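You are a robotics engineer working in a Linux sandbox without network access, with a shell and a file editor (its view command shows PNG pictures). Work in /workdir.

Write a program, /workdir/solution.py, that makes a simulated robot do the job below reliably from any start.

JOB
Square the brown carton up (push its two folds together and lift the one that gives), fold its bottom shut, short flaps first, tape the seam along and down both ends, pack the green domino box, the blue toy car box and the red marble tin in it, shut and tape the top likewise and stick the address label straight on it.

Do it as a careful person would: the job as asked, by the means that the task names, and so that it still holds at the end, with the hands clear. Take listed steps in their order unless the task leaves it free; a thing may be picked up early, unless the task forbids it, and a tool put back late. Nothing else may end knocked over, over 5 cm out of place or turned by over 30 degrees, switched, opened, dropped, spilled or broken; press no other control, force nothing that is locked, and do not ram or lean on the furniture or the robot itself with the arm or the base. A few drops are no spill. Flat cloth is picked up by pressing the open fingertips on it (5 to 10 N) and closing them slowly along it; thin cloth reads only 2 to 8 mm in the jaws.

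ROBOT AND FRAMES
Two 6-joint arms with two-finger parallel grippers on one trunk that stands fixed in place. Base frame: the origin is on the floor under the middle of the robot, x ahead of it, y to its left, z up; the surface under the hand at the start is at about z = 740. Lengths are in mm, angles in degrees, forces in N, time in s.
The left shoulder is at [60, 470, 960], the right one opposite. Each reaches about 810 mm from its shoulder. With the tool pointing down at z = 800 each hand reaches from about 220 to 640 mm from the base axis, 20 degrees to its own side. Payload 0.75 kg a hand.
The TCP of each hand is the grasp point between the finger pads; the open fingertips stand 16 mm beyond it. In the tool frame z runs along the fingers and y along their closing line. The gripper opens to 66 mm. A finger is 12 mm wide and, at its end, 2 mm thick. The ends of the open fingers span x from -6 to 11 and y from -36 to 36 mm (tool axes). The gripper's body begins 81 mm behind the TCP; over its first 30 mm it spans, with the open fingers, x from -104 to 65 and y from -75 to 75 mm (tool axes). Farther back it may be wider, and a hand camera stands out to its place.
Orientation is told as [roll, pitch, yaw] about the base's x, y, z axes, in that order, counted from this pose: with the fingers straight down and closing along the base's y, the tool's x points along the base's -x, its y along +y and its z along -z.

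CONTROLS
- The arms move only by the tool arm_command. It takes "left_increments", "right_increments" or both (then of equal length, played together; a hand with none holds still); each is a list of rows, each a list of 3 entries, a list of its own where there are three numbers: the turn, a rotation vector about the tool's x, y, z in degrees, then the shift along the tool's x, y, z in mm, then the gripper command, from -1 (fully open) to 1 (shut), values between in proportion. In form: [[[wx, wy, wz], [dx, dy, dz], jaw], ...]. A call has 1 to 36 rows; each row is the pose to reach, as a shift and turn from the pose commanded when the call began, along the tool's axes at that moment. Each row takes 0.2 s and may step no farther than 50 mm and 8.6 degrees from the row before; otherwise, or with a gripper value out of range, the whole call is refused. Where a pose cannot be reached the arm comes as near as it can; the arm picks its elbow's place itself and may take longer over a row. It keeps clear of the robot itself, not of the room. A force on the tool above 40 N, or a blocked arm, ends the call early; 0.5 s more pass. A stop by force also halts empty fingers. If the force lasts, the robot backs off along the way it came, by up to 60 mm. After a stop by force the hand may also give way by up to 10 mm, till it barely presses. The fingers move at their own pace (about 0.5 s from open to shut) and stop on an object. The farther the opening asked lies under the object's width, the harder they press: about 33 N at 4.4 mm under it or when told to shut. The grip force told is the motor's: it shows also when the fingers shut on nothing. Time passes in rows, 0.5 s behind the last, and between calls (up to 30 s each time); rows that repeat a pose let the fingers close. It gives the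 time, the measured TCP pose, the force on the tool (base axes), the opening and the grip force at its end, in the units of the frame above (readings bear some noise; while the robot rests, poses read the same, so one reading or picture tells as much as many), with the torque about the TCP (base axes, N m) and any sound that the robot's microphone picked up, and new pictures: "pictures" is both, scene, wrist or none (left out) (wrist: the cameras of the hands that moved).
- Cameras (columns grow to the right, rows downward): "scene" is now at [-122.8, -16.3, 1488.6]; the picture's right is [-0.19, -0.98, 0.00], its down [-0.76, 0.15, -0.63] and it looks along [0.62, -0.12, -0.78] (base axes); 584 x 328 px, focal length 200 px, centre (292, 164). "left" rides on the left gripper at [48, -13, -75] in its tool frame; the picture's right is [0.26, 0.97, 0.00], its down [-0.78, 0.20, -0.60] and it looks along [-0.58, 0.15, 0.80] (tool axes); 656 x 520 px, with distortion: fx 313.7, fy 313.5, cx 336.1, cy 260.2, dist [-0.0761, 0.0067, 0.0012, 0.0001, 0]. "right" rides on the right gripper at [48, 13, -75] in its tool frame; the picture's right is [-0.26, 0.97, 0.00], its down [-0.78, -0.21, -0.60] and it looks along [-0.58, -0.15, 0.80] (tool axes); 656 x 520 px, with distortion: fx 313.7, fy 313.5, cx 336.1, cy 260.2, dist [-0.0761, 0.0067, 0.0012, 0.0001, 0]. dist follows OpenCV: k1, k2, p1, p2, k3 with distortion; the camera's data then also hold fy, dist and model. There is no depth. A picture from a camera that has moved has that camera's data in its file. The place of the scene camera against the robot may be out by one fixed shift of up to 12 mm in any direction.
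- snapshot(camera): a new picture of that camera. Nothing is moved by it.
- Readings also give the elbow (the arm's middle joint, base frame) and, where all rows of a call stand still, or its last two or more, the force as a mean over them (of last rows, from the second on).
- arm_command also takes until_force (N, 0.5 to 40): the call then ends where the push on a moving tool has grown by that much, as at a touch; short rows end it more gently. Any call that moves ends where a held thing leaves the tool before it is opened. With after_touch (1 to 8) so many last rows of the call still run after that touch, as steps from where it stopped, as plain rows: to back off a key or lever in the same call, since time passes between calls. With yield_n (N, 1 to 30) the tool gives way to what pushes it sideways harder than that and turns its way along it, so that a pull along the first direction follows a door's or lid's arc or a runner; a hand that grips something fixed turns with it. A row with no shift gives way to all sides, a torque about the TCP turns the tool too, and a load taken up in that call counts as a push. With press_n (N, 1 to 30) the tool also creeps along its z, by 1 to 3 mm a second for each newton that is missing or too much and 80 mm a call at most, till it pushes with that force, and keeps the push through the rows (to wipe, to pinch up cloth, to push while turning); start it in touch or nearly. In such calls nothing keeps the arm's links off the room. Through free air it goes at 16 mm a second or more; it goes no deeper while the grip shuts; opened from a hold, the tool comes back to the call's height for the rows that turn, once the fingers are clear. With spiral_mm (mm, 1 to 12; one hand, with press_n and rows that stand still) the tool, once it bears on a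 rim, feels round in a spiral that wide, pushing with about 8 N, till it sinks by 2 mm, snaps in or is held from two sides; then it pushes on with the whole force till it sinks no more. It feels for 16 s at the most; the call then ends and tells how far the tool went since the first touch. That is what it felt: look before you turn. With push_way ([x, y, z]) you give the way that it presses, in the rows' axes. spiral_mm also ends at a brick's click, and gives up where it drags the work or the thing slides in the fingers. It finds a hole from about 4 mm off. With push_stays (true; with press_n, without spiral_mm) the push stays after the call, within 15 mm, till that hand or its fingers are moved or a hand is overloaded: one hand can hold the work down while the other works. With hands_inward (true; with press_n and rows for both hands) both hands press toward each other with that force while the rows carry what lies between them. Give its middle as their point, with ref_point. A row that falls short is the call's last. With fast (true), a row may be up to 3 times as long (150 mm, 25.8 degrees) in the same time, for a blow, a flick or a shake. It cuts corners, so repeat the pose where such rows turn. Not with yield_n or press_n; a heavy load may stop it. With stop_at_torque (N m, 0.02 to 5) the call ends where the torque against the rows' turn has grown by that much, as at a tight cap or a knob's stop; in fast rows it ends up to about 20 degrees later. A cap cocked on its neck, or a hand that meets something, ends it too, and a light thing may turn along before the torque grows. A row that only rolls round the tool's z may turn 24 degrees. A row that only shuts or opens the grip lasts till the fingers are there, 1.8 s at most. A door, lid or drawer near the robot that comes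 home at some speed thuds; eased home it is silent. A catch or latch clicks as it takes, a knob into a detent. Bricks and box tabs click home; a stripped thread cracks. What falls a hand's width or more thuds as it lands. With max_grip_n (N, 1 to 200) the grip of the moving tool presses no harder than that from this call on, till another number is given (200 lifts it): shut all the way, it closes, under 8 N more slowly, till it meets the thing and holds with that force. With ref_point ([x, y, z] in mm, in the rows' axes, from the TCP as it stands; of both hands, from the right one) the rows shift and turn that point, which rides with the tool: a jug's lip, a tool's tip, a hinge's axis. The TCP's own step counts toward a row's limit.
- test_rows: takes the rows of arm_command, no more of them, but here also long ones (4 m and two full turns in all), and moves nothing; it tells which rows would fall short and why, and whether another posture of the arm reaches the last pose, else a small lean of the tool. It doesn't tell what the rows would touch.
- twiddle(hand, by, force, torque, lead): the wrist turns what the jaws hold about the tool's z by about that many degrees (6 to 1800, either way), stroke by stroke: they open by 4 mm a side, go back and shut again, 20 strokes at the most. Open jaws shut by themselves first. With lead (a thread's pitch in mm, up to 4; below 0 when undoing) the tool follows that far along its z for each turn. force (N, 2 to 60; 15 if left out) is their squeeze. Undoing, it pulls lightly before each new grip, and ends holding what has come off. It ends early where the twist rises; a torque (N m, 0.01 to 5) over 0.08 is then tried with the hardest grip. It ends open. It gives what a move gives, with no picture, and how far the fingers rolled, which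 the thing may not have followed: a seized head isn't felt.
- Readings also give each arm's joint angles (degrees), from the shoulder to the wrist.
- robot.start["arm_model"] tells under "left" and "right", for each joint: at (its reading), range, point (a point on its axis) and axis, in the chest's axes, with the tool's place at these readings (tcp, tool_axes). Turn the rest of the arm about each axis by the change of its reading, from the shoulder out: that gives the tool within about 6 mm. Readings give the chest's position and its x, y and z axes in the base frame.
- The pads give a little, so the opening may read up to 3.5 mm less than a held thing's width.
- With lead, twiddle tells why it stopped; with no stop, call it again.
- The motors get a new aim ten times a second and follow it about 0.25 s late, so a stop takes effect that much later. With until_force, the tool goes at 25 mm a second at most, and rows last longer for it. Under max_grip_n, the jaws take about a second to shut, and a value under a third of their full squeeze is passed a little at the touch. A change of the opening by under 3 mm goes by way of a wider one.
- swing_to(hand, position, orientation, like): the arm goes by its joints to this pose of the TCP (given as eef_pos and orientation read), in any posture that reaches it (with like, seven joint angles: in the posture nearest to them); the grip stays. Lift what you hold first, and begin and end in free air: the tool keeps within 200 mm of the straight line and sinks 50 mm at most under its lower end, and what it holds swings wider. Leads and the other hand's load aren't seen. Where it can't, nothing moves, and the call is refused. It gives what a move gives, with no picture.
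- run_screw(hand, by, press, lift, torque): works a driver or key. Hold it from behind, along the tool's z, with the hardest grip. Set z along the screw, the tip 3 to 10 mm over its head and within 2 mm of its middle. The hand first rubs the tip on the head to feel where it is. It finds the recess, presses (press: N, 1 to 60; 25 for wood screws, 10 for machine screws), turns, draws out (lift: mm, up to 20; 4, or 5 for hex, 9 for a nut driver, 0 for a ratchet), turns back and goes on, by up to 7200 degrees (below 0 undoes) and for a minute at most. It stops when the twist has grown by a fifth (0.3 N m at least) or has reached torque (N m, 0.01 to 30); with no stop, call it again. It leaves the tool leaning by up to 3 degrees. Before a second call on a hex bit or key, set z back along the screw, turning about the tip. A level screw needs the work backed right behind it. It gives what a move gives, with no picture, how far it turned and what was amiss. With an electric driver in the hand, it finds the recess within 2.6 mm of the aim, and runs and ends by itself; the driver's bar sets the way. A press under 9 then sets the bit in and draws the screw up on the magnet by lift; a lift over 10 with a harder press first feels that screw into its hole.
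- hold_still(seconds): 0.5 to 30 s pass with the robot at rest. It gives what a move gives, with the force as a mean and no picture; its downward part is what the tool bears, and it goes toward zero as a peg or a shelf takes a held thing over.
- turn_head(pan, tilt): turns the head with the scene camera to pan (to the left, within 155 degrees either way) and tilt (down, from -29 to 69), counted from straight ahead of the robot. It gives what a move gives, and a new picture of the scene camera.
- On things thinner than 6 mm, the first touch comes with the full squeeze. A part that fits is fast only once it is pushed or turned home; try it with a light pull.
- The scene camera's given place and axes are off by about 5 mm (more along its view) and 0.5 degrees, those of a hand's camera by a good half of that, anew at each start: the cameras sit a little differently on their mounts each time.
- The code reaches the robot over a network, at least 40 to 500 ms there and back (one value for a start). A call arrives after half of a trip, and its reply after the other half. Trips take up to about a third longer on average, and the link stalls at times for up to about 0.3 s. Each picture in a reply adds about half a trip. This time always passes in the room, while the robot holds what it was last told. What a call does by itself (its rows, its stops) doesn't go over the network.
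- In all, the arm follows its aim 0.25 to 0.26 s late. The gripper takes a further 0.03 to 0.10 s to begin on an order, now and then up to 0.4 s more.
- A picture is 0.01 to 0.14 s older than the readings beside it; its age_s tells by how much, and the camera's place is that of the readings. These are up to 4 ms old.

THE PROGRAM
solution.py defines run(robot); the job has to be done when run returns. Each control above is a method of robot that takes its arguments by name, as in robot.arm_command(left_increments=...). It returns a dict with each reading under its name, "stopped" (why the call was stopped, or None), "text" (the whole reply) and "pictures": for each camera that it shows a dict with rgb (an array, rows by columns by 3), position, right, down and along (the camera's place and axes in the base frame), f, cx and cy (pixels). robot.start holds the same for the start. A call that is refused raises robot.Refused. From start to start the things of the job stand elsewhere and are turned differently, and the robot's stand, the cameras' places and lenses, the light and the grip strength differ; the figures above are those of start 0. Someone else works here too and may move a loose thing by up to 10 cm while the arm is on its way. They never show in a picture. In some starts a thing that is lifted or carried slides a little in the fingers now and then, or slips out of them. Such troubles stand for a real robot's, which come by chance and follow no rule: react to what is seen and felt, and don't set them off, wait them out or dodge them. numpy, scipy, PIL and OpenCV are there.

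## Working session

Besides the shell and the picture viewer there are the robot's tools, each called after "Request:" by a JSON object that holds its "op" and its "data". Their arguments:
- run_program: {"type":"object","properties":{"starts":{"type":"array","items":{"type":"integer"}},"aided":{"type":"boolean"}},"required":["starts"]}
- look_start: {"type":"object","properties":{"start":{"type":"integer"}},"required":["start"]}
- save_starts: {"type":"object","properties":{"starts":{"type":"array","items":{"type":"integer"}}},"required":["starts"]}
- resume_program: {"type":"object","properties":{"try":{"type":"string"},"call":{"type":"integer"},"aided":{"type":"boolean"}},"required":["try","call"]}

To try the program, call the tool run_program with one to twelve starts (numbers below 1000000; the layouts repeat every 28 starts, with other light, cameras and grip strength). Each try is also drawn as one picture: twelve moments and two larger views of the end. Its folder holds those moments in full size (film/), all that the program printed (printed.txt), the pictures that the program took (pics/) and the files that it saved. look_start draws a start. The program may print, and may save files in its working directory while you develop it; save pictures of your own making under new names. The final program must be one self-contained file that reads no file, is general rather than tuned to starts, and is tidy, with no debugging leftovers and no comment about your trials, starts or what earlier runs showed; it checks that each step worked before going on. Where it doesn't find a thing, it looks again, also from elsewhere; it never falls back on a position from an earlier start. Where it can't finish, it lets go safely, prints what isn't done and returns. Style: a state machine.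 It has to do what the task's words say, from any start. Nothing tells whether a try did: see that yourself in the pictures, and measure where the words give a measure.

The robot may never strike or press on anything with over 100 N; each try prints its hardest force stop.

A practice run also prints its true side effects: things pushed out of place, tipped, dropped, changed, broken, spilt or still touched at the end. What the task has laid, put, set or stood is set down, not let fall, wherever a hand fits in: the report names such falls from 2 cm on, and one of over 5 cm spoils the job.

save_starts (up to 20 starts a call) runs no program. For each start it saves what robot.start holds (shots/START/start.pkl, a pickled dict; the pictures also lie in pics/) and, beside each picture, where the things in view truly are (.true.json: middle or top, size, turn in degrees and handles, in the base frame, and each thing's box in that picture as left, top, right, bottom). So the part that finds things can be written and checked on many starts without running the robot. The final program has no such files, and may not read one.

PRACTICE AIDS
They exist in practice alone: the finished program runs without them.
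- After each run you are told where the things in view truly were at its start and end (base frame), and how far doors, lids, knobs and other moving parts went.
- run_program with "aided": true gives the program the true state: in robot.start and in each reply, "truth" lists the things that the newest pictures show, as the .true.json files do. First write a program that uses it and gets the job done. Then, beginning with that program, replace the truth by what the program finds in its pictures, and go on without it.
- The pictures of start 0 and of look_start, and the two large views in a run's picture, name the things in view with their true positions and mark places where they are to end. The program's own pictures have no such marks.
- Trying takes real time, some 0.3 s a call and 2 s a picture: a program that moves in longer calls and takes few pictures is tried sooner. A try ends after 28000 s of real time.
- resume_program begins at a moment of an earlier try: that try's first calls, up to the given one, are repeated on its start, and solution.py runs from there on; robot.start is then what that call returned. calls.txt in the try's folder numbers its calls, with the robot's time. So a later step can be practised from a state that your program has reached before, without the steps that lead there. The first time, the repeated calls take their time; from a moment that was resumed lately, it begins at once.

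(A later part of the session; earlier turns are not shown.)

```bash
cd /workdir; cat src/e_calib.py src/f_things.py
```

```text
# ---------------------------------------------------------------- calibrating arms and cameras

CALIBRATION_VIEWS = [V(-14, -15, 111, 65, 81, 25), V(10, 32, 102, 93, 75, -43), V(32, 37, 60, 44, 60, 85),
                     V(73, 46, 51, -33, 72, 42), V(60, 60, 39, -63, 100, -4), V(76, 57, 48, -85, 101, -94),
                     V(68, 41, 61, -49, 42, -146), V(73, 0, 148, -111, 58, 36), V(30, -15, 125, -12, 23, -106)]
View = namedtuple("View", "camera arm q")


def nudged(pose, change):
    """A pose turned (degrees) about its origin and shifted, both along its parent's axes."""
    return Pose(pose.p + change[3:], turn(change[:3]) @ pose.R)


def features(camera):
    """Directions and descriptors of a picture's distinctive spots."""
    grey = cv2.cvtColor(camera.rgb, cv2.COLOR_RGB2GRAY)
    spots, looks = cv2.SIFT_create(contrastThreshold=0.012, enable_precise_upscale=True).detectAndCompute(grey, camera.clear)
    if len(spots) < 2:
        return np.zeros((2, 2)), np.zeros((2, 128), np.float32)
    places = (np.array([spot.pt for spot in spots]) - camera.centre) / camera.f
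    return places, np.sqrt(looks / looks.sum(1, keepdims=True)).astype(np.float32)


def sightings(views):
    """Spots that several views share, as arrays of view number, spot number and lens-free place."""
    found = [features(v.camera) for v in views]
    first = np.cumsum([0] + [len(places) for places, _ in found])
    pairs = [np.zeros((2, 0), int)]
    for i, (places, looks) in enumerate(found):
        for j, (others, other_looks) in enumerate(found[:i]):
            matches = cv2.BFMatcher().knnMatch(looks, other_looks, k=2)
            sure = np.array([(a.queryIdx, a.trainIdx) for a, b in matches if a.distance < 0.75 * b.distance])
            if len(sure) >= 12:
                E, fits = cv2.findEssentialMat(places[sure[:, 0]], others[sure[:, 1]], np.eye(3), cv2.USAC_MAGSAC, 0.999, 0.003)
                if E is not None and fits.sum() >= 10:
                    pairs.append((sure[fits[:, 0] > 0] + first[[i, j]]).T)
    pairs = np.hstack(pairs)
    spot = connected_components(coo_matrix((np.ones(pairs.shape[1]), pairs), (first[-1],) * 2), directed=False)[1]
    view = np.repeat(np.arange(len(views)), np.diff(first))
    seen = np.zeros((spot.max() + 1, len(views)), int)
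    np.add.at(seen, (spot, view), 1)
    keep = (seen[spot, view] == 1) & ((seen == 1).sum(1) >= 3)[spot]
    return view[keep], np.unique(spot[keep], return_inverse=True)[1], np.vstack([places for places, _ in found])[keep]


def summed(index, values, count):
    total = np.zeros((count,) + values.shape[1:])
    np.add.at(total, index, values)
    return total


def adjust_bundle(rig, views):
    """Bundle adjustment: joint offsets, camera mounts and arm bases that make all the views agree.

    The unknowns are eighteen for each arm, and six for each view that take up what else is amiss.
    Gives, for each view, the number of spots that fit.
    """
    view, spot, place = sightings(views)
    count, spots = len(views), spot.max() + 1
    spread = np.concatenate([V(1.5, 1, 1, 3, 3, 3, 0.3, 0.3, 0.3, 2.5, 2.5, 2.5, 0.4, 0.4, 0.01, 3, 3, 3)] * 2
                            + [np.repeat((0.05, 0.3) if v.arm else (0.6, 8.0), 3) for v in views])

    def poses(x):
        result = []
        for v, own in zip(views, x[36:].reshape(-1, 6)):
            pose = v.camera.pose
            if v.arm:
                joints, mount, base = x[:36].reshape(2, 3, 6)[rig.arms.index(v.arm)]
                pose = forward(v.arm.side, v.q + joints, nudged(BASE[v.arm.side], base)) @ nudged(v.arm.mount, mount)
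            result.append(nudged(pose, own))
        return np.array([pose.R for pose in result]), np.array([pose.p for pose in result])

    x = np.zeros(len(spread))
    R, P = poses(x)
    effect = np.dstack([np.hstack([Rotation.from_matrix(R2 @ R.transpose(0, 2, 1)).as_rotvec(), P2 - P]) / 0.01
                        for R2, P2 in map(poses, 0.01 * np.eye(len(x)))]).reshape(6 * count, -1)
    rays = np.einsum("nij,nj->ni", R[view], np.column_stack([place, np.ones(len(place))]))
    across = np.eye(3) - rays[:, :, None] * rays[:, None] / (rays**2).sum(1)[:, None, None]
    X = np.linalg.solve(summed(spot, across, spots) + 1e-3 * np.eye(3),
                        summed(spot, across @ P[view, :, None], spots) + 1e-3 * V(600, 0, TABLE)[:, None])[..., 0]
    focal = np.array([v.camera.f if v.arm else v.camera.f / 2 for v in views])[view]
    for scale in (40, 30, 20, 10, 6, 4, 3, 2, 1.5, 1, 1, 0.7, 0.7, 0.7, 0.7, 0.7):
        R, P = poses(x)
        offset = X[spot] - P[view]
        local = np.einsum("nji,nj->ni", R[view], offset)
        depth = np.maximum(local[:, 2:], 40)
        error = (local[:, :2] / depth - place) * focal[:, None]
        weight = (local[:, 2] > 40) * 4 / (1 + (error**2).sum(1) / scale**2) ** (1 if scale > 2 else 2)
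        by_spot = (np.eye(2, 3) - (local[:, :2] / depth)[:, :, None] * UP) @ R[view].transpose(0, 2, 1) * (focal / depth[:, 0])[:, None, None]
        slope = np.dstack([np.cross(by_spot, offset[:, None]), -by_spot, by_spot, error])
        normal = weight[:, None, None] * slope.transpose(0, 2, 1) @ slope
        of_view, of_spot = summed(view, normal[:, :6], count), summed(spot, normal[:, 6:9], spots)
        inverse = np.linalg.inv(of_spot[:, :, 6:9] + 1e-4 * np.eye(3))
        link = np.zeros((spots, count, 6, 3))
        link[spot, view] = normal[:, :6, 6:9]
        link = link.reshape(spots, 6 * count, 3)
        carried = np.hstack(link @ inverse)
        matrix = block_diag(*of_view[:, :, :6]) - carried @ np.hstack(link).T
        pull = of_view[:, :, 9].ravel() - carried @ of_spot[:, :, 9].ravel()
        step = -np.linalg.solve(effect.T @ matrix @ effect + np.diag(spread**-2), effect.T @ pull + x / spread**2)
        X -= np.einsum("pab,pb->pa", inverse, of_spot[:, :, 9] + (effect @ step) @ link)
        x += step
    for v, rotation, position in zip(views, *poses(x)):
        if v.arm is None:
            rig.head = Pose(position, rotation) @ v.camera.pose.inv() @ rig.head
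        v.camera.pose = Pose(position, rotation)
    for arm, (joints, mount, base) in zip(rig.arms, x[:36].reshape(2, 3, 6)):
        arm.offsets, arm.q_goal, arm.mount = arm.offsets + joints, arm.q_goal + joints, nudged(arm.mount, mount)
        BASE[arm.side] = nudged(BASE[arm.side], base)
    return np.bincount(view, np.linalg.norm(error, axis=1) < 1, count)


def table_heights(cameras):
    """Points of the bare table, each found as the height at which the pictures agree about its grain."""
    greys = [np.log(cv2.cvtColor(camera.rgb, cv2.COLOR_RGB2GRAY) + np.float32(8)) for camera in cameras]
    grains = [np.clip(cv2.GaussianBlur(grey, None, 1) - cv2.GaussianBlur(grey, None, 4), -0.04, 0.04) for grey in greys]
    rises = np.arange(-12.0, 12.1)
    stack = lattice(np.linspace(-30, 30, 31), np.linspace(-30, 30, 31), rises).reshape(-1, len(rises), 3).transpose(1, 0, 2)
    points = []
    for middle in lattice(range(280, 720, 60), range(-580, 440, 60), (TABLE,)):
        patches = []
        for camera, grain in zip(cameras, grains):
            seen = camera.pixels_at(middle + stack[len(rises) // 2])
            if len(seen[0]) == stack.shape[1] and norm(camera.pose.p - middle) < 650:
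                tints = np.log(camera.rgb[seen] + 3.0) - camera.table_colour
                if np.mean((np.ptp(tints, axis=1) < 0.15) & (np.abs(tints[:, 1]) < 0.5)) > 0.95:
                    patch = cv2.remap(grain, camera.project(middle + stack).astype(np.float32), None, cv2.INTER_LINEAR)
                    patches.append(patch / (np.linalg.norm(patch, axis=1, keepdims=True) + 1e-6))
        if len(patches) >= 2:
            likeness = ((np.sum(patches, axis=0) ** 2).sum(1) / len(patches) - 1) / (len(patches) - 1)
            best = likeness.argmax()
            if 3 < best < len(rises) - 4 and likeness[best] > max(0.3, 0.06 + max(likeness[best - 4], likeness[best + 4])):
                points.append(middle + UP * rises[best])
    return np.array(points).reshape(-1, 3)


def level(rig, cameras):
    """Tilt and raise all that is calibrated, so that the table comes out level and at its known height."""
    middle, points = V(450, -80, TABLE), table_heights(cameras)
    terms, heights = np.column_stack([points[:, :2] - middle[:2], np.ones(len(points))]), points[:, 2] - TABLE
    plane = np.zeros(3)
    for scale in (8, 4, 2, 1.5, 1.5):
        weighted = terms.T / (1 + ((heights - terms @ plane) / scale) ** 2)
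        plane = np.linalg.solve(weighted @ terms + np.diag(V(0.003, 0.003, 2) ** -2), weighted @ heights)
    correction = ORIGIN.turned(np.degrees(V(-plane[1], plane[0], 0)), middle) - UP * plane[2]
    rig.head = correction @ rig.head
    for side in BASE:
        BASE[side] = correction @ BASE[side]
    for camera in cameras:
        camera.pose = correction @ camera.pose

# ---------------------------------------------------------------- the things, and finding them in pictures

CARD, LENGTH, WIDTH, FLAP = 3.5, 240.0, 170.0, 86.0     # the carton's card, inner length and width, and flaps
END, FLANK = LENGTH / 2 + CARD, WIDTH / 2 + CARD        # from its middle to the outside of its walls
BOTTOM_UP, UPRIGHT = 187.0, 103.0                       # height of the long flaps' creases, in the two ways it stands
ROLLER, ROLLER_RADIUS = V(143, -49, 29), 11.5           # in the tape gun's frame


def box(length, width, low, high):
    return lattice((-length / 2, length / 2), (-width / 2, width / 2), (low, high))


def drum(x, y, radius, low, high):
    return np.array([(x + radius * cosd(a), y + radius * sind(a), z) for a in range(0, 360, 15) for z in (low, high)])


def cuboid(length, width, height):
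    return [box(length, width, 0, height)]


def tin():
    return [drum(0, 0, 27.5, 0, 52)]


def label():
    """The label as it sticks out of its feeder."""
    return [box(92, 100, 75, 75.2)]


def lying_carton(angle):
    """The open tube on its long wall, from flat (0) to square (90). The frame is under that wall's middle."""
    rise = V(WIDTH * cosd(angle), 0, WIDTH * sind(angle) - 2.5 * cosd(angle))
    folds = [V(-LENGTH / 2, 0, CARD), V(LENGTH / 2, 0, CARD), V(LENGTH / 2, 0, CARD) + rise, V(-LENGTH / 2, 0, CARD) + rise]
    parts = []
    for a, b, inset in zip(folds, folds[1:] + folds[:1], (3, 5, 3, 5)):
        wall = Pose((a + b) / 2, axes(np.cross(b - a, (0, -1, 0)), x=b - a))
        parts += [wall.at(box(norm(b - a), 101, 0, CARD)), wall.at(box(norm(b - a) - 2 * inset, 101 + 2 * FLAP, 0, CARD))]
    return parts


def standing_carton(crease, skew, near, far, right, left):
    """The carton on end, with the angles of its upper flaps. The frame is under its middle, x from near to far."""
    shear = np.array([[1, sind(skew), 0], [0, cosd(skew), 0], [0, 0, 1]])
    parts = [box(2 * END, 2 * FLANK, 0, crease - 3)]
    for yaw, out, span, height, angle in ((180, END, WIDTH, crease - 4, near), (0, END, WIDTH, crease - 4, far),
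                                          (-90, FLANK, LENGTH, crease, right), (90, FLANK, LENGTH, crease, left)):
        hinge = Pose((0, 0, 0), Rz(yaw)) @ Pose((out - CARD / 2, 0, height), Ry(-angle))
        parts.append(hinge.at(box(CARD, span - 2, -2, FLAP)))
    return [part @ shear.T for part in parts]


def tape_gun():
    """Handle, roll and the tape on its way to the roller, with the gun lying on its side."""
    return [lattice((-152, -25), (-27, -7), (14, 44)), drum(38.5, 9.5, 53, 4, 56),
            np.vstack([lattice((80,), (40, 42), (5, 53)), lattice((130, 132), (-53,), (5, 53))])]


class Thing:
    """Something with a pose and perhaps angles. Its shape is a list of convex parts in its own frame.

    width is what it reads in the fingers, and unseen are points of it that do not show in its colours.
    """

    def __init__(self, name, shape, colours, print_colours=(), angles=(), width=0.0, unseen=()):
        self.name, self.shape, self.colours, self.print_colours = name, shape, colours, print_colours
        self.width, self.unseen = width, np.reshape(unseen, (-1, 3))
        self.pose, self.angles = None, V(*angles)

    @property
    def points(self):
        return np.vstack(self.shape(*self.angles))

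    @property
    def bulk(self):
        return np.vstack([self.points, self.unseen])

    @property
    def middle(self):
        return self.pose.at((self.points.min(0) + self.points.max(0)) / 2)

    def parts(self, change=None):
        pose, angles = (self.pose, self.angles) if change is None else self.changed(change)
        return [pose.at(part) for part in self.shape(*angles)]

    def changed(self, change):
        return self.pose @ Pose(change[3:6], turn(change[:3])), self.angles + change[6:]

    def block(self):
        return Block(self.pose, self.bulk.min(0), self.bulk.max(0))

    def evidence(self, camera, others):
        """Where the picture has the thing's colours, and how much each pixel counts."""
        colours = camera.colours
        counts = camera.clear * colours["lit"] * (1 - cv2.dilate(camera.silhouette(others), np.ones((7, 7), np.uint8)))
        for name in self.print_colours:
            counts = counts * (1 - cv2.dilate(colours[name], np.ones((3, 3), np.uint8)))
        found = np.maximum.reduce([colours[name] for name in self.colours])
        return cv2.morphologyEx(found, cv2.MORPH_CLOSE, np.ones((5, 5), np.uint8)), counts


Match = namedtuple("Match", "quality seen")


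def on_table(shift, spin, *angles):
    """How far each unknown of a fit may be from its guess, for a thing that stands on a level."""
    return V(0, 0, spin, shift, shift, 0, *angles)


def fit(thing, cameras, spread, others=(), coarsest=16):
    """Move the thing till its outline matches the pictures; others are parts to blank out.

    Gives how well the outline matches (1 is perfect), and how much of it shows.
    """
    points = thing.pose.at(thing.points)
    radius = np.linalg.norm(points - points.mean(0), axis=1).max()
    lever = np.concatenate([np.full(3, 57.3 / radius), np.ones(3), np.full(len(thing.angles), 0.6)])
    windows = []
    for camera in cameras:
        scale = camera.f / norm(points.mean(0) - camera.pose.p)
        left, top, wide, high = cv2.boundingRect(camera.silhouette(thing.parts()))
        pad = int(scale * (20 + 4 * coarsest))
        crop = np.s_[max(top - pad, 0):top + high + pad, max(left - pad, 0):left + wide + pad]
        if min(wide, high) > 2:
            windows.append((camera, crop, scale, *(layer[crop] for layer in thing.evidence(camera, others))))
    if not windows:
        return Match(0.0, 0.0)

    def misfit(change, cell):
        parts, result = thing.parts(change), []
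        for camera, crop, scale, found, counts in windows:
            residual = (camera.silhouette(parts)[crop] - found) * counts
            size = np.maximum(np.round(V(*found.shape[::-1]) / (cell * scale)), 2).astype(int)
            coarse = cv2.GaussianBlur(cv2.resize(residual, tuple(size), interpolation=cv2.INTER_AREA), None, 0.8)
            result.append(coarse.ravel() * np.sqrt(0.15 * cell**3 * min(scale, 1) ** 2))
        return np.concatenate(result)

    free = np.flatnonzero(spread)
    change, prior = np.zeros(len(spread)), np.diag(spread[free] ** -2.0)
    for cell in [c for c in (32, 16, 8, 4, 2) if c <= coarsest]:
        for _ in range(6):
            probes = np.diag(lever * max(cell / 2, 1.5))[free]
            slope = np.array([(misfit(change + p, cell) - misfit(change - p, cell)) / (2 * p.sum()) for p in probes])
            normal = slope @ slope.T + prior
            step = -np.linalg.solve(normal, slope @ misfit(change, cell) + prior @ change[free])
            size = np.abs(step / lever[free]).max() / cell
            change[free] += step / max(size / 1.5, 1)
            if size < 0.15:
                break
    thing.pose, thing.angles = thing.changed(change)
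    tally = np.zeros((2, 3))
    for camera, crop, scale, found, counts in windows:
        mask = camera.silhouette(thing.parts())[crop]
        for row, region in zip(tally, (mask, 1 - mask)):
            depth = cv2.distanceTransform(region, cv2.DIST_L2, 3)
            band = (depth > 1 + scale) & (depth < 3 + 6 * scale)
            row += (found * counts)[band].sum(), counts[band].sum(), band.sum()
    inside, outside = tally[:, 0] / np.maximum(tally[:, 1], 30)
    return Match(inside - outside, tally[0, 1] / max(tally[0, 2], 1))


def search(thing, camera, others=(), yaws=range(0, 360, 15), level=TABLE):
    """Look for the thing anywhere on the table in one picture, and leave it at the best place."""
    found, counts = thing.evidence(camera, others)
    top = level + thing.points[:, 2].max()
    table = camera.silhouette([lattice((215, 740), (-640, 500), (TABLE, top))])
    gain = (2 * found - 1) * counts
    blobs = cv2.morphologyEx(((found * counts > 0.4) * table).astype(np.uint8), cv2.MORPH_CLOSE, np.ones((5, 5), np.uint8))
    _, _, stats, centres = cv2.connectedComponentsWithStats(blobs)
    middles = [part.mean(0) for part in thing.shape(*thing.angles)[:2]] + [thing.points.mean(0)]
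    results = [(0.0, Match(0.0, 0.0), thing.pose)]
    for blob in np.argsort(-stats[1:, cv2.CC_STAT_AREA])[:6] + 1:
        guesses = []
        for yaw in yaws:
            for middle in middles:
                thing.pose = Pose(camera.on_level(centres[blob], level + middle[2]) - Rz(yaw) @ middle, Rz(yaw))
                guesses.append((gain[camera.silhouette(thing.parts()) > 0].sum(), thing.pose))
        worth, thing.pose = max(guesses, key=lambda guess: guess[0])
        if worth > 0.2 * camera.silhouette(thing.parts()).sum():
            match = fit(thing, [camera], on_table(40, 30, *0 * thing.angles), others)
            results.append((match.quality * np.sqrt(match.seen), match, thing.pose))
    _, match, thing.pose = max(results, key=lambda result: result[0])
    return match
```

```bash
cd /workdir; cat src/g_bench.py src/h_job.py src/y_run.py
```

```text
# ---------------------------------------------------------------- looking, picking up and putting down

PARK = V(0, 0, 90, 0, 85, 0)
NO_PUSH = np.zeros(3)
ANY_YAW, FACING_ROBOT = range(0, 360, 15), range(-130, -45, 10)


def slant(lean, x, y):
    """The direction that leans from straight down toward (x, y)."""
    return V(x * sind(lean), y * sind(lean), -cosd(lean))


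def hand(frame, tips, pointing, x):
    """The tool pose with the fingertips at a point of a frame, and the tool's z and x along its directions."""
    return frame @ Pose(tips, axes(pointing, x=V(*x))).shifted(0, 0, -16)


def place(x, y, yaw):
    return Pose((x, y, TABLE), Rz(yaw))


class Bench(Rig):
    """The robot with its skills for any loose thing."""

    def park(self, *arms):
        for arm in arms or self.arms:
            self.travel(arm, PARK, jaw=None if arm.held else OPEN)

    def view(self, arm, target, offset):
        """A hand camera's picture of the target from about that offset, with the target clear of the fingers."""
        obstacles = self.obstacles(arm)
        home = unit(SHOULDER[arm.side] + V(150, 0, 250) - target - offset)
        for eye in target + offset + np.outer((0, 35, 70, 110, 160), home):
            options = []
            for spin in range(0, 360, 15):
                camera = Pose(eye, axes(target - eye, x=V(0, 1, 0.01)) @ Rz(spin) @ Rx(-18))
                options += [q for q in postures(arm.side, camera @ arm.mount.inv())[:1] if slack(q) > 6 and q[4] > 18]
            options.sort(key=lambda q: joint_length(q, V(*q[:3], 0, 70, 0)) + 0.5 * joint_length(q, arm.q_goal))
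            for q in options:
                if clearance(arm, q, obstacles) > 30:
                    self.travel(arm, q, jaw=None if arm.held else OPEN)
                    return self.picture(arm)
        raise Trouble("the %s camera cannot get a view" % arm.side)

    def in_the_way(self, thing):
        """Parts of other things that could be taken for this one."""
        return [part for other in self.things if other.pose and other is not thing
                and set(other.colours) & set(thing.colours + ["orange"] * ("brown" in thing.colours)) for part in other.parts()]

    def confirm(self, thing, cameras, spread, seen=0.3, coarsest=16):
        """Fit the thing to pictures. If they do not bear that out, it is left as it was."""
        before = thing.pose, thing.angles
        match = fit(thing, cameras, spread, self.in_the_way(thing), coarsest)
        if match.quality < 0.6 or match.seen < seen:
            thing.pose, thing.angles = before
        return thing.pose is not before[0]

    def spot(self, thing, camera, yaws=ANY_YAW):
        """Search one picture for the thing. If it is not there, it is left as it was."""
        before = thing.pose
        match = search(thing, camera, self.in_the_way(thing), yaws)
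        if match.quality < 0.6 or match.seen < 0.45:
            thing.pose = before
        return thing.pose is not before

    def find(self, thing, yaws=ANY_YAW, scene=None):
        """Search the whole table: from the head, and then from both hands at several places."""
        if scene is None:
            self.park()
        if self.spot(thing, scene or self.picture(), yaws):
            return
        for arm, x, y in ((self.left, 450, 230), (self.right, 450, -400), (self.left, 450, -30), (self.right, 600, -150),
                          (self.left, 300, 200), (self.right, 300, -300)):
            if self.spot(thing, self.view(arm, V(x, y, TABLE), V(-60, 60 * SIDE[arm.side], 430)), yaws):
                return
            self.park(arm)
        raise Trouble("the %s is not to be found" % thing.name)

    def locate(self, thing, arm, yaws=ANY_YAW):
        """Measure a small thing's pose from close by."""
        for offset in (V(-60, 20, 240), V(-40, 90, 260), V(-130, -30, 280)):
            camera = self.view(arm, thing.middle, offset * V(1, SIDE[arm.side], 1))
            if self.confirm(thing, [camera], on_table(20, 15), seen=0.6):
                return
            self.find(thing, yaws)
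        raise Trouble("the %s is not clear to see" % thing.name)

    def has_moved(self, thing, camera, by):
        """Whether a new picture shows that the thing is not where it was measured."""
        before = thing.pose
        match = fit(thing, [camera], on_table(by, 0.6 * by, *0 * thing.angles), self.in_the_way(thing))
        shift = np.linalg.norm(thing.pose.at(thing.points) - before.at(thing.points), axis=1).max()
        if shift < by or match.quality < 0.6:
            thing.pose = before
        return match.seen > 0.15 and (shift >= by or match.quality < 0.45)

    def room(self, stages, *but):
        """The least clearance over poses of the hands; far below zero if one is out of reach."""
        blocks, least = self.surroundings(*but), 1e3
        for arm in stages[0]:
            try:
                q = self.posture_for(arm, [stage[arm] for stage in stages])
            except Trouble:
                return -1e3
            for stage in stages:
                q = nearest_posture(arm.side, stage[arm], q)
                least = min(least, clearance(arm, q, blocks), 2 * abs(q[4]))
        return least

    def roomiest(self, options, stages_of, *but, enough=15.0):
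        """The first option whose poses have room enough, or else the one with most."""
        rooms = []
        for option in options:
            rooms.append((self.room(stages_of(option), *but), option))
            if rooms[-1][0] >= enough:
                break
        return max(rooms, key=lambda pair: pair[0])[1]

    def pick_up(self, arm, thing, grasps, opening, lift):
        """Take a thing by the best of some grasps, which are tool poses in its frame."""
        for _ in range(4):
            self.locate(thing, arm)
            grasp = self.roomiest(grasps, lambda g: [{arm: thing.pose @ g + z * UP} for z in (70, 0)], thing, enough=12)
            at = thing.pose @ grasp
            self.travel(arm, at + 70 * UP, at)
            self.move({arm: at + 32 * UP})
            self.settle(arm, within=1.5)
            if self.has_moved(thing, self.picture(arm), 6):
                self.move({arm: at + 90 * UP})
                continue
            try:
                self.move({arm: at}, step=6, jaws={arm: [jaw_for(opening)]}, until_force=16)
            except Trouble:
                self.move({arm: arm.goal + 70 * UP})
                continue
            self.settle(arm, within=2)
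            self.grip({arm: SHUT})
            if abs(arm.gap - thing.width) < 5:
                arm.held, arm.hold, self.origin = thing, arm.pose.inv() @ thing.pose, thing.pose
                self.move({arm: arm.goal + 20 * UP}, step=5, push={arm: lift * UP})
                self.move({arm: arm.goal + 50 * UP}, step=15)
                return
            self.grip({arm: OPEN})
            self.move({arm: arm.goal + 70 * UP})
        raise Trouble("the %s could not be picked up" % thing.name)

    def let_go(self, arm):
        thing, arm.held = arm.held, None
        self.grip({arm: jaw_for(thing.width + 14)})

    def put_back(self, arm):
        """Set what the hand holds down where it was taken from."""
        at = self.origin @ arm.hold.inv()
        self.travel(arm, at + 70 * UP, at)
        self.move({arm: at + 12 * UP})
        self.settle(arm)
        self.move({arm: at - UP}, step=3, push={arm: NO_PUSH})
        self.let_go(arm)
        self.move({arm: arm.goal + 80 * UP})

    def back_off(self):
        """Stop pushing, put down what is held, and get the hands clear."""
        for arm in self.arms:
            if arm.held and arm.gap < arm.held.width / 2:
                arm.held.pose, arm.held = None, None
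            if clearance(arm, arm.q, self.obstacles(arm)) < 25:
                if not arm.held and arm.gap < 30:
                    self.grip({arm: jaw_for(min(arm.gap + 20, 36))})
                away = arm.goal.shifted(0, 0, -25)
                self.move({arm: [within_reach(arm.side, away + z * UP) for z in (5, 60)]}, step=10, push={arm: NO_PUSH})
        for arm in self.arms:
            if arm.held:
                self.put_back(arm)
        self.park()

# ---------------------------------------------------------------- the job

FOLDING_PLACE = place(370, -60, -90)        # both hands reach the carton's ends from above
TAPING_PLACE = place(410, -78, -42)         # the gun clears the robot's stand at the near end
PACKING_PLACE = place(382, -57, -36)        # both hands reach the long walls, and inside
BACK_OF_TABLE = Block(ORIGIN, (700, -500, 0), (1000, 400, 1030))
ALL_LOOSE_THINGS = Block(ORIGIN, (0, -800, 0), (1000, 800, 825))


class Job(Bench):
    """The state machine. Each state looks, acts and checks, and gives the next state."""

    def __init__(self, robot):
        super().__init__(robot)
        self.carton = Thing("carton", lying_carton, ["brown"], angles=[2])
        self.gun = Thing("tape gun", tape_gun, ["red", "orange"], width=22, unseen=drum(*ROLLER[:2], 13, 0, 58))
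        self.dominoes = Thing("domino box", partial(cuboid, 140, 50, 36), ["green"], ["white"], width=49)
        self.car = Thing("toy car box", partial(cuboid, 110, 45, 40), ["blue"], ["white", "yellow"], width=44)
        self.tin = Thing("marble tin", tin, ["red", "white"], width=55)
        self.label = Thing("label", label, ["white"], unseen=lattice((-60, 60), (-27, 92), (0, 75)))
        self.things = [self.carton, self.gun, self.dominoes, self.car, self.label, self.tin]
        self.crease = BOTTOM_UP
        self.tries = Counter()

    # ------------------------------------------------------------ getting to know the cell

    def calibrate(self):
        self.fences = [BACK_OF_TABLE, ALL_LOOSE_THINGS]
        self.park()
        views = [View(self.picture(), None, None)]
        for arm in self.arms:
            for q in CALIBRATION_VIEWS:
                self.travel(arm, q)
                views.append(View(self.picture(arm), arm, arm.q))
            self.park(arm)
        shared = adjust_bundle(self, views)
        for owner, arm in ((self, None), (self.left, self.left), (self.right, self.right)):
            cameras = [view.camera for view in views if view.arm is arm]
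            owner.table_colour = table_colour(cameras)
            for camera in cameras:
                camera.table_colour = owner.table_colour
        level(self, [view.camera for view in views[1:]])
        if np.sum(shared[1:] < 15) > 4:
            raise Trouble("the cameras share too little to be calibrated")
        return "survey"

    def survey(self):
        scene = self.picture()
        for thing in self.things:
            self.find(thing, FACING_ROBOT if thing in (self.carton, self.label) else ANY_YAW, scene)
        self.fences = [BACK_OF_TABLE]
        return "lift_fold"

    def look_at_carton(self, *angle_doubts):
        """Measure the carton's pose and angles from both sides. Gives the pictures."""
        for offset in (V(-80, 230, 330), V(-30, 180, 380), V(-140, 260, 300)):
            cameras = [self.view(arm, self.carton.middle, offset * V(1, SIDE[arm.side], 1)) for arm in self.arms]
            cameras.append(self.picture())
            if self.confirm(self.carton, cameras, on_table(25, 12, *angle_doubts), coarsest=32):
                return cameras
            self.find(self.carton, self.carton.pose.yaw + np.arange(-80, 81, 10))
        raise Trouble("the carton is not as expected")

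    # ------------------------------------------------------------ squaring the carton

    def squaring(self, flat, angle):
        """Where the tube lies at this angle. It slides along as it opens, so that the left hand has room to lean."""
        return flat.shifted(0.75 * WIDTH * (1 - cosd(angle)), 0, 0)

    def behind_fold(self, tube, angle, away=0):
        """The left hand against the fold that stays on the table, leaning clear of the rising wall."""
        lean = np.interp(angle, (30, 60, 88), (14, 26, 50))
        return hand(tube, (-LENGTH / 2 - 6 * cosd(lean) - away, 0, 11 * sind(lean) - 3), slant(lean, 1, 0), (-1, 0, 0))

    def lift_fold(self):
        """Push the two folds together and lift the one that gives, far enough for the creases to take a set."""
        self.look_at_carton(15)
        if self.carton.angles[0] > 11:
            return "square"
        left, right, flat = self.left, self.right, self.carton.pose
        along = flat.R[:, 0]

        def hands(angle, away=0, rise=0):
            tube = self.squaring(flat, angle)
            fold = (LENGTH / 2 + WIDTH * cosd(angle) + CARD * sind(angle) + 6 + away, 0, max(WIDTH * sind(angle) - 5, 1))
            return {left: self.behind_fold(tube, angle, away) + rise * UP,
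                    right: hand(tube, fold, slant(14, -1, 0), (1, 0, 0)) + rise * UP}

        def bend(*stages):
            for angle, force in stages:
                self.move(hands(angle), step=6, spin=3, push={left: force * along, right: -force * along})

        for arm in self.arms:
            self.travel(arm, hands(0, 8, 70)[arm], hands(0)[arm], hands(80)[arm], jaw=SHUT)
        self.move(hands(0, 8, 22))
        self.settle(left, right, within=1.5)
        if self.has_moved(self.carton, self.picture(), 14):
            raise Trouble("the carton has been moved")
        self.move([hands(0, 8), hands(0)], step=5)
        self.press({left: 29 * along, right: -29 * along}, rows=8)
        span = norm(right.tips - left.tips)
        bend((9, 29), (18, 22), (25, 16), (32, 12))
        gave = span - norm(right.tips - left.tips) > 7
        if gave:
            bend((40, 9), (55, 6), (70, 4), (80, 3), (65, 3), (50, 2), (35, 1), (18, 0))
        else:
            bend((18, 8), (0, 0))
        rest = 18 if gave else 0
        self.move([hands(rest, 10), hands(rest, 12, 70)], step=10)
        self.carton.pose, self.carton.angles = self.squaring(flat, rest), V(rest + 2)
        if not gave:
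            raise Trouble("the fold did not give")
        return "square"

    def square(self):
        """Bend the tube on past square, so that it springs back to square."""
        self.look_at_carton(20)
        start = self.carton.angles[0]
        if start > 83:
            return "stand_up"
        if start < 11:
            return "lift_fold"
        left, right = self.left, self.right
        flat = self.carton.pose.shifted(-0.75 * WIDTH * (1 - cosd(start)), 0, 0)

        def corner(angle, depth, away=0):
            """The open right hand round the rising fold, its upper finger that deep in the top wall."""
            rise, wall = np.interp(angle, (90, 135), (45, 56)), V(cosd(angle), 0, sind(angle))
            fold = V(LENGTH / 2, 0, CARD) + WIDTH * wall + CARD * V(wall[2], 0, -wall[0])
            below = (66 * cosd(rise) + depth - CARD * (1 + wall[0])) / wall[2] if angle > 78 else np.interp(angle, (20, 78), (22, 46))
            lower = fold - below * (wall if angle > rise else V(cosd(rise), 0, sind(rise)))
            tube = self.squaring(flat, min(angle, 88)) if start < 60 else self.carton.pose
            return hand(tube, lower + V(away - 33 * sind(rise), 0, 33 * cosd(rise)), slant(90 - rise, -1, 0), (0, -1, 0))

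        def holder(angle, away=0):
            return self.behind_fold(self.squaring(flat, angle) if start < 60 else self.carton.pose, angle, away)

        most = 137 + 5 * self.tries["square"]
        self.travel(right, corner(start, -10, 35) + 50 * UP, corner(start, 0), corner(most, 6), jaw=OPEN)
        self.travel(left, holder(start, 8) + 60 * UP, holder(start), holder(88), jaw=SHUT)
        self.move({left: holder(start, 8) + 15 * UP, right: corner(start, -10, 35)})
        self.settle(left, right)
        self.move({left: [holder(start, 8), holder(start)], right: [corner(start, -10, 18), corner(start, -10)]}, step=6)
        self.move([{left: holder(angle), right: corner(angle, 4)} for angle in np.linspace(start, 88, 12)], step=8, spin=4)
        self.move({right: corner(90, 11)}, step=3)
        self.move({left: [left.goal.shifted(0, 0, -20), left.goal.shifted(0, 0, -110) + 40 * UP]}, step=12)
        self.carton.pose, self.carton.angles = self.squaring(flat, 88) if start < 60 else self.carton.pose, V(88)
        self.park(left)
        self.move({right: [corner(angle, np.interp(angle, (90, 115), (11, 6))) for angle in np.linspace(90, most, 12)]}, step=8)
        self.move({right: [corner(angle, -3) for angle in np.linspace(most, 84, 12)]}, step=8)
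        self.move({right: [corner(84, -15, 15), corner(84, -15, 60) + 40 * UP]}, step=10)
        self.look_at_carton(20)
        if self.carton.angles[0] < 83:
            raise Trouble("the carton does not stay square")
        return "stand_up"

    # ------------------------------------------------------------ running the states

    def work(self, state):
        while state != "done":
            try:
                state = getattr(self, state)()
            except (Trouble, self.robot.Refused) as trouble:
                print("%s: %s" % (state, trouble))
                self.tries[state] += 1
                self.back_off()
                if self.tries[state] > 3:
                    print("Not done:", state)
                    return


def run(robot):
    Job(robot).work("calibrate")
```

```bash
cd /workdir; cat dev/devlib.py; cat tools/mk tools/dry tools/last; cat tools/b2.py tools/p0.py
```

```text
# ---- dev helpers
import pickle, base64, zlib
np.set_printoptions(precision=1, suppress=True, linewidth=200)
KNOWN = ('clock', 'left_', 'right_', 'chest', 'head pan', 'left joints', 'right joints', 'truth', 'stops so far')
_take = Rig.take
def take(self, reply):
    extra = [l for l in reply.get('text', '').split('\n') if l and l != 'taken' and not l.startswith(KNOWN)]
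    if extra: print('  #%d' % self.calls, ' | '.join(extra)[:260])
    return _take(self, reply)
Rig.take = take
def show(tag, *arms):
    for a in arms:
        print('%s #%d t%.0f %s' % (tag, G.calls, G.reply.get('clock', 0), a.side[0]), a.pose.p, 'e', a.pose.p - a.goal.p, turn_of(a.pose.R @ a.goal.R.T), 'q', a.q.round(), 'F', a.force, 'gap', a.gap)
PICS = []
def snap(src, tag):
    c = G.picture(src); name = '%s_%s' % (tag, (src if src == 'scene' else src.side)[0])
    cv2.imwrite(name + '.png', c.rgb[..., ::-1])
    meta = dict(p=c.pose.p, R=c.pose.R, f=c.f, centre=c.centre, dist=c.dist, truth=G.reply.get('truth'), arms={a.side: (a.q, a.gap) for a in G.arms})
    pickle.dump(meta, open(name + '.pk', 'wb'))
    return c
def truth(src='scene'):
    r = G.call('snapshot', camera=src); return {t['name'].replace('brown carton', 'c').strip(): t for t in r['truth']}
def angles(T): return ' '.join('%s=%.0f' % (''.join(w[0] for w in n.split()[1:] if w != 'flap'), t['now']) for n, t in sorted(T.items()) if 'now' in t and abs(t['now']) >= .5)
CAL = {7: {'left': ([0.55, 0.13, -0.08, -1.68, 0.49, -0.14], [0.17, 0.01, -0.05, -2.0, 2.72, -0.35]), 'right': ([1.86, 0.07, 0.18, -4.76, -0.85, -2.96], [-0.09, -0.1, -0.02, 3.57, 1.36, -3.7])},
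       0: {'left': ([0.59, -0.47, 0.48, 0.31, -3.11, -2.29], [-0.23, -0.14, 0.08, 1.51, -2.88, -5.06]), 'right': ([-0.62, -0.43, -0.04, -0.18, 1.15, 2.43], [-0.04, -0.16, 0.02, -2.14, -1.15, 1.74])}}
def devrig(robot, s):
    global G
    G = Rig(robot); G.head = Pose((0, 0, 0))
    for a in G.arms:
        off, cam = CAL[s][a.side]; m = a.as_read.inv() @ Camera.told(robot.start['pictures'][a.side])
        a.offsets = V(*off); a.mount = Pose(m.p + cam[3:], turn(cam[:3]) @ m.R); a.q_goal = a.q
    return G
def look_pose(arm, eye, target, spin):
    """tool pose that puts the camera at eye looking at target; spin turns about the view"""
    z = unit(np.subtract(target, eye))
    return Pose(eye, axes(z, x=V(0.01, 1, 0.013)) @ Rz(spin)) @ arm.mount.inv()
def best_look(arm, eye, target, zmin=790):
    best = None
    for spin in range(0, 360, 10):
        P = look_pose(arm, eye, target, spin)
        low = min(P.at(p)[2] for p in [(0, 40, 16), (0, -40, 16)] + [(x, y, -81) for x in (-104, 65) for y in (-75, 75)])
        for q in postures(arm.side, P)[:1]:
            if slack(q) > 4 and low > zmin and q[4] > 12:
                c = norm((q - V(20, 20, 90, 0, 70, 0)) * V(0, .3, .3, 1, .5, .5))
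                if best is None or c < best[0]: best = (c, q)
    return None if best is None else best[1]
def save_state(obj, tag):
    r = G.robot; G.robot = None; rep = G.reply; G.reply = None
    pickle.dump(obj, open('state_%s.pk' % tag, 'wb')); G.robot = r; G.reply = rep
    print('STATE', tag, 'at call', G.calls)
def done(): print(' ' * 2500)
import copy, traceback
HIST = {}
def plain(o):
    if isinstance(o, Pose): return ('Pose', o.p.copy(), o.R.copy())
    if isinstance(o, dict): return {k: plain(v) for k, v in o.items()}
    if isinstance(o, list): return [plain(v) for v in o]
    return copy.deepcopy(o)
def unplain(o):
    if isinstance(o, tuple) and len(o) == 3 and isinstance(o[0], str) and o[0] == 'Pose': return Pose(o[1], o[2])
    if isinstance(o, dict): return {k: unplain(v) for k, v in o.items()}
    if isinstance(o, list): return [unplain(v) for v in o]
    return o
MEM = {}; SEEN = {}
def remember():
    HIST[G.calls] = plain(dict(arms=[a.__dict__ for a in G.arms], head=getattr(G, 'head', None), mem=MEM, calls=G.calls, truth=list(SEEN.values())))
_call = Rig.call
def call(self, name, **k):
    global G
    G = self; remember(); r = _call(self, name, **k)
    if 'clock' in r: self.clock = r['clock']
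    SEEN.update({t['name']: t for t in r.get('truth', [])})
    return r
Rig.call = call
def show(tag, *arms):
    for a in arms:
        print('%s #%d t%.0f %s' % (tag, G.calls, getattr(G, 'clock', 0), a.side[0]), a.pose.p, 'e', a.pose.p - a.goal.p, turn_of(a.pose.R @ a.goal.R.T), 'q', a.q.round().astype(int), 'F', a.force.round().astype(int), 'gap', a.gap)
def resumed(robot):
    global G
    S = unplain(pickle.loads(zlib.decompress(base64.b64decode(RESUME))))
    G = Rig.__new__(Rig); G.robot = robot; G.left, G.right = G.arms = Arm('left'), Arm('right'); G.calls = S['calls']; G.head = S['head']; G.reply = robot.start; G.things = {}
    for a, d in zip(G.arms, S['arms']): a.__dict__.update(d)
    MEM.update(S['mem']); SEEN.update({t['name']: t for t in S.get('truth') or []})
    return G
def dev_run(robot):
    try: main(robot)
    except Exception: print(traceback.format_exc()[-900:])
    remember(); pickle.dump(HIST, open('hist.pk', 'wb')); done()
def tip(p, R): return Pose(np.array(p) - 16 * R[:, 2], R)

def tr(reply=None): return {t['name'].replace('brown carton', 'c').strip(): t for t in (reply or G.reply).get('truth', [])}
def cpose():
    T = tr(); return Pose(V(*T['c']['centre'][:2], 740), Rz(T['c']['yaw']))
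def rep(tag):
    T = tr(); print(tag, '#%d' % G.calls, T['c']['centre'] if 'c' in T else '', [T['c'].get(k) for k in ('yaw', 'tilt')] if 'c' in T else '', angles(T))
def goto(arm, P, up=0):
    qs = [q for q in postures(arm.side, P + V(0, 0, up)) if slack(q) > 2]
    return min(qs, key=lambda q: norm(q - arm.q_goal))
def kpose(T=None):
    """standing carton: origin under its middle, x along its length to the right"""
    T = T or tr(); c = T['c']; yaw = wrap(c['yaw'] + 90, 180) - 90
    K = Pose(V(*c['centre'][:2], 740), Rz(yaw)); other = [t for n, t in T.items() if n in ('c back wall', 'c left wall', 'c right wall')]
    s = np.sign(K.local(other[0]['centre'])[1]) if other else MEM.get('ks', 1); MEM['ks'] = s
    return K.shifted(0, 86.75 * s, 0)
def repk(tag):
    T = tr(); K = kpose(T) if 'c' in T else None
    print(tag, '#%d' % G.calls, *([K.p[:2], T['c']['centre'][2], round(K.yaw), T['c'].get('tilt')] if K else []), angles({n: t for n, t in T.items() if n not in ('c back wall', 'c left wall')}))
def gun_at(p, d, pitch):
    x = -(d * cosd(pitch) + UP * sind(pitch)); y = UP * cosd(pitch) - d * sind(pitch)
    Rg = np.column_stack([x, y, np.cross(x, y)]); return Pose(V(*p) - Rg @ V(143, -49, 0), Rg)
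def repg(tag, arm):
    t = tr().get('red tape gun'); Gp = arm.pose @ MEM['gun']
    print(tag, '#%d' % G.calls, 'roller', Gp.at(143, -49, 0), 'F', arm.force.round(), 'gap', arm.gap, *(['err', Gp.local(t['centre']), Gp.local(t['handles'][0])] if t else []))
def kpose(T=None):
    T = T or tr(); c = T['c']; yaw = wrap(c['yaw'] + 60, 180) - 60
    K = Pose(V(*c['centre'][:2], 740), Rz(yaw)); other = [t for n, t in T.items() if n in ('c back wall', 'c left wall', 'c right wall')]
    s = np.sign(K.local(other[0]['centre'])[1]) if other else MEM.get('ks', 1); MEM['ks'] = s
    return K.shifted(0, 86.75 * s, 0)
def dry(): return G.robot.__class__.__name__ == 'Fake'

def carton_block(K, top=275): G.things['carton'] = Block(K, (-126, -91, 0), (126, 91, top))

def along(poses, **k): return G.move({a: [p[a] for p in poses] for a in poses[0]}, **k)
GUN_POINTS = np.vstack([lattice((-150, -85, -20), (-28, -6), (-25, 0)), lattice((143,), (-60, -25), (-28, 28)), np.array([(38.5 + 53 * cosd(a), 10 + 53 * sind(a), z) for a in range(0, 360, 45) for z in (-28, 28)])])
#!/usr/bin/env python3
# mk exp.py [run call]: build a dev solution
import sys, glob, pickle, zlib, base64, time, py_compile
src = ''.join(open(f).read() for f in sorted(glob.glob('/workdir/src/[a-y]_*.py'))) + open('/workdir/dev/devlib.py').read() + open('/workdir/dev/' + sys.argv[1]).read()
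if len(sys.argv) > 2:
    d = glob.glob('/workdir/runs/%s*' % sys.argv[2])[0]
    H = pickle.load(open(d + '/hist.pk', 'rb')); print(d.split('/')[-1])
    src += '\nRESUME = %r\n' % base64.b64encode(zlib.compress(pickle.dumps(H[int(sys.argv[3])])))
src += '\nrun = dev_run\n'
open('/workdir/solution.py', 'w').write(src); py_compile.compile('/workdir/solution.py', doraise=True); print('built', time.strftime('%T'))
#!/usr/bin/env python3
"""kinematic dry run of solution.py (resumed dev programs): catches code errors and unreachable poses"""
import os, sys, io, contextlib
os.makedirs('/tmp/dry', exist_ok=True); src = open('/workdir/solution.py').read(); os.chdir('/tmp/dry')
ns = {}; exec(compile(src, 'solution.py', 'exec'), ns); globals().update({k: v for k, v in ns.items() if not k.startswith('__')})
S = unplain(pickle.loads(zlib.decompress(base64.b64decode(RESUME))))
class Fake:
    Refused = RuntimeError
    def __init__(s): s.q = {a['side']: a['q_read'] for a in S['arms']}; s.start = s.reply(); s.warn = set()
    def reply(s, cam=None):
        r = dict(stopped=None, text='', clock=0, truth=S.get('truth') or [], pictures={})
        G = ns.get('G')
        for i, h in enumerate(('left', 'right')):
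            P = forward(h, s.q[h])
            r.update({h + '_joint angles': np.insert(s.q[h], 2, 0), h + '_eef_pos': P.p, h + '_orientation': to_rpy(P.R), h + '_ft_force': [0, 0, 0], h + '_torque': [0, 0, 0], h + '_finger_gap': 20, h + '_grip_force': 0})
        if cam: r['pictures'][cam] = dict(rgb=np.zeros((520, 656, 3), np.uint8), f=313, cx=328, cy=260, position=[0, 0, 1400], along=[0, 0, -1], right=[0, -1, 0])
        return r
    def snapshot(s, camera): return s.reply(camera)
    def __getattr__(s, n): return lambda **k: s.reply()
_send = Rig.send; _swing = Rig.swing; STAT = {}
def note(arm, q):
    st = STAT.setdefault(arm.side, dict(slack=999, q5=999)); st['slack'] = min(st['slack'], slack(q)); st['q5'] = min(st['q5'], abs(q[4]))
    if abs(q[4]) < 8 or slack(q) < 3: print('   !!', arm.side, 'call', ns['G'].calls, q.round())
BODY = np.array([(x, y, z) for x in (-18, 18) for y in (-78, 78) for z in (-75, -112)] + [(x, y, z) for x in (35, 62) for y in (-34, 34) for z in (-75, -110)] + [(x, y, z) for x in (-115, -58) for y in (-21, 21) for z in (-88, -155)] + [(x, y, -200) for x in (-28, 28) for y in (-28, 28)])
def clear(arm, qs):
    P = np.array([forward(arm.side, q).at(np.vstack([BODY, arm.load])) for q in qs]).reshape(-1, 3)
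    st = np.hypot(np.maximum(P[:, 0] - 213, 0), np.maximum(P[:, 2] - 833, 0)).min()
    if st < 15 or P[:, 2].min() < 738: print('   !!', arm.side, 'call', ns['G'].calls, 'stand %.0f low %.0f' % (st, P[:, 2].min()))
def send(self, rows, options):
    for arm, r in rows.items():
        clear(arm, [x[1] for x in r])
        note(arm, min((x[1] for x in r), key=lambda q: min(slack(q), abs(q[4]) - 5))); self.robot.q[arm.side] = r[-1][1] - arm.offsets
    return _send(self, rows, options)
def swing(self, arm, q, *a): note(arm, q); self.robot.q[arm.side] = q - arm.offsets; return _swing(self, arm, q, *a)
Rig.send = send; Rig.swing = swing
out = io.StringIO()
with contextlib.redirect_stdout(out): ns['run'](Fake())
L = [l for l in out.getvalue().split('\n') if l.strip()]
if 'v' not in sys.argv[1:]:
    k = [i for i, l in enumerate(L) if 'Traceback' in l or 'File "' in l]
    L = [l for l in L[:k[0] if k else None] if '!!' in l or l.startswith('D ')] + (L[max(k[0] - 1, 0):] if k else [])
print('\n'.join(l[:200] for l in L)); print('dry', {k: {a: round(b) for a, b in v.items()} for k, v in STAT.items()}, 'calls', ns['G'].calls)
#!/bin/bash
d=$(ls -dt /workdir/runs/0* | head -1); ln -sfn $d /workdir/L; date +%T; echo $d; grep -v '^ *$' $d/printed.txt | cut -c1-${1:-220}
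import glob as _g
for _f in sorted(_g.glob('/workdir/src/[a-y]_*.py')): exec(compile(open(_f).read(),_f,'exec'))
exec(open('/workdir/dev/devlib.py').read())
import json, glob, os, sys, time
from PIL import Image
_b=open('/workdir/tools/base.py').read(); exec(_b[_b.index("COL={"):])
def save(im,name='a'): Image.fromarray(np.clip(im,0,255).astype(np.uint8)).save(f'/workdir/view/{name}.png')
def start(s): return pickle.load(open(f'/workdir/shots/{s}/start.pkl','rb'))
def truth0(s):
    T={}
    for c in ['left','right','scene']:
        for t in json.load(open(f'/workdir/shots/{s}/pics/000_{c}.true.json'))['things']: T[t['name']]=t
    return T
def load(path,off=None,mount=None,head=None,table=None):
    if not path.startswith('/'): path=glob.glob('/workdir/runs/'+path+'.pk')[0][:-3] if '/' in path else '/workdir/L/'+path
    m=pickle.load(open(path+'.pk','rb')); own={'l':'left','r':'right','s':None}[path[-1]]
    arms={k:(q+(off[k] if off else 0),g) for k,(q,g) in m['arms'].items()}; pose=Pose(m['p'],m['R'])
    if own and mount: pose=forward(own,arms[own][0])@mount[own]
    if not own and head: pose=head@pose
    hands=[]
    for k,(q,g) in arms.items():
        f,l,b=arm_parts(k,q,g); hands+=f+l+[b]*(k!=own)
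    f=np.broadcast_to(m['f'],2)
    c=Camera(dict(rgb=np.array(Image.open(path+'.png').convert('RGB')),f=f[0],fy=f[1],cx=m['centre'][0],cy=m['centre'][1],dist=m['dist']),pose,hands,table if table is not None else m.get('table')); c.meta=m; c.name=path.split('/')[-1]; return c
def outline(im,mask,col=(0,255,255)):
    cv2.drawContours(im,cv2.findContours(mask.astype(np.uint8),cv2.RETR_LIST,cv2.CHAIN_APPROX_NONE)[0],-1,col,1); return im
def sheet(ims,cols,sc=1,name='a'):
    ims=[cv2.resize(np.asarray(i,np.uint8),None,fx=sc,fy=sc,interpolation=cv2.INTER_AREA) for i in ims]; h=max(i.shape[0] for i in ims); w=max(i.shape[1] for i in ims)
    W=np.zeros((h*((len(ims)+cols-1)//cols),w*cols,3),np.uint8)
    for k,i in enumerate(ims): W[k//cols*h:k//cols*h+i.shape[0],k%cols*w:k%cols*w+i.shape[1]]=i
    save(W,name)
def classes(c):
    C=c.colours; im=np.zeros(c.rgb.shape)+70*C['lit'][...,None]
    for k,col in (('brown',(200,160,90)),('orange',(255,110,0)),('red',(255,0,60)),('green',(0,220,0)),('blue',(0,80,255)),('yellow',(255,255,0)),('white',(255,255,255))): im+=(V(*col)-im)*C[k][...,None]
    return (im*(.3+.7*c.clear[...,None])).astype(np.uint8)
def ortho(cam,frame,xr,yr,S=3,grid=20):
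    xs=np.arange(xr[0],xr[1],1/S); ys=np.arange(yr[1],yr[0],-1/S); X,Y=np.meshgrid(xs,ys)
    uv=cam.project(frame.at(np.stack([X,Y,0*X],-1))).astype(np.float32)
    im=cv2.remap(cam.rgb,uv[...,0],uv[...,1],cv2.INTER_CUBIC)
    if grid:
        o=im.copy()
        for x in range(int(np.ceil(xr[0]/grid))*grid,xr[1],grid): cv2.line(o,(int((x-xr[0])*S),0),(int((x-xr[0])*S),9999),(0,255,255)); cv2.putText(im,str(x),(int((x-xr[0])*S)+2,10),0,.35,(255,255,0))
        for y in range(int(np.ceil(yr[0]/grid))*grid,yr[1],grid): cv2.line(o,(0,int((yr[1]-y)*S)),(9999,int((yr[1]-y)*S)),(0,255,255)); cv2.putText(im,str(y),(0,int((yr[1]-y)*S)-2),0,.35,(255,255,0))
        im=cv2.addWeighted(im,.75,o,.25,0)
    return im
def seg(im,cam,a,b,col=(0,255,255),S=1):
    P=np.linspace(a,b,12); P=P[cam.pose.local(P)[:,2]>20]
    if len(P)>1: cv2.polylines(im,[np.round(((cam.project(P)+.5)*S-.5)*16).astype(np.int32)],False,col,1,cv2.LINE_AA,4)
def gam(im,g=.7): return (255*(im/255.)**g).astype(np.uint8)
exec(open('/workdir/tools/b2.py').read())
def cal(s): return pickle.load(open('/workdir/runs/cal_%d.pk'%s,'rb'))
def loadc(s,name):
    C=cal(s); BASE.update({k:Pose(*v) for k,v in C['base'].items()}); return load('061_start%d/%s'%(s,name),{k:v[0] for k,v in C['arms'].items()},{k:Pose(*v[1:]) for k,v in C['arms'].items()},Pose(*C['head']),C['table'][name[-1]])
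def load7(p): return load(p,head=Pose(*cal(7)['head']),table=cal(7)['table'][p[-1]])
def tpose(t): return Pose(V(*t['centre'][:2],740),Rz(t['yaw']))
NAMES=['flat_l','flat_r','dom_l','car_l','lab_l','gun_r','tin_r','first_s']
STARTS=(0,7,8,12,22,25)
def truthr(s): return pickle.load(open('/workdir/runs/061_start%d/truth.pk'%s,'rb'))
def things():
    return dict(carton=Thing('brown carton',lying_carton,['brown'],angles=[2]),
      gun=Thing('red tape gun',lambda:[p+V(0,0,29) for p in tape_gun()],['red','orange']),
      dom=Thing('green domino box',lambda:[box(140,50,0,36)],['green'],['white']),
      car=Thing('blue toy car box',lambda:[box(110,45,0,40)],['blue'],['white','yellow']),
      tin=Thing('red marble tin',lambda:[drum(0,0,28,0,52)],['red','white']),
      lab=Thing('address label',lambda:[box(92,100,75,75.2)],['white']))
def err(th,t):
    P=tpose(t); per={'g':180,'b':180,'a':180}.get(th.name[0],360) if th.name!='brown carton' else 360
    return np.r_[P.local(th.pose.p)[:2],wrap(th.pose.yaw-P.yaw,per)*(th.name!='red marble tin')]
```

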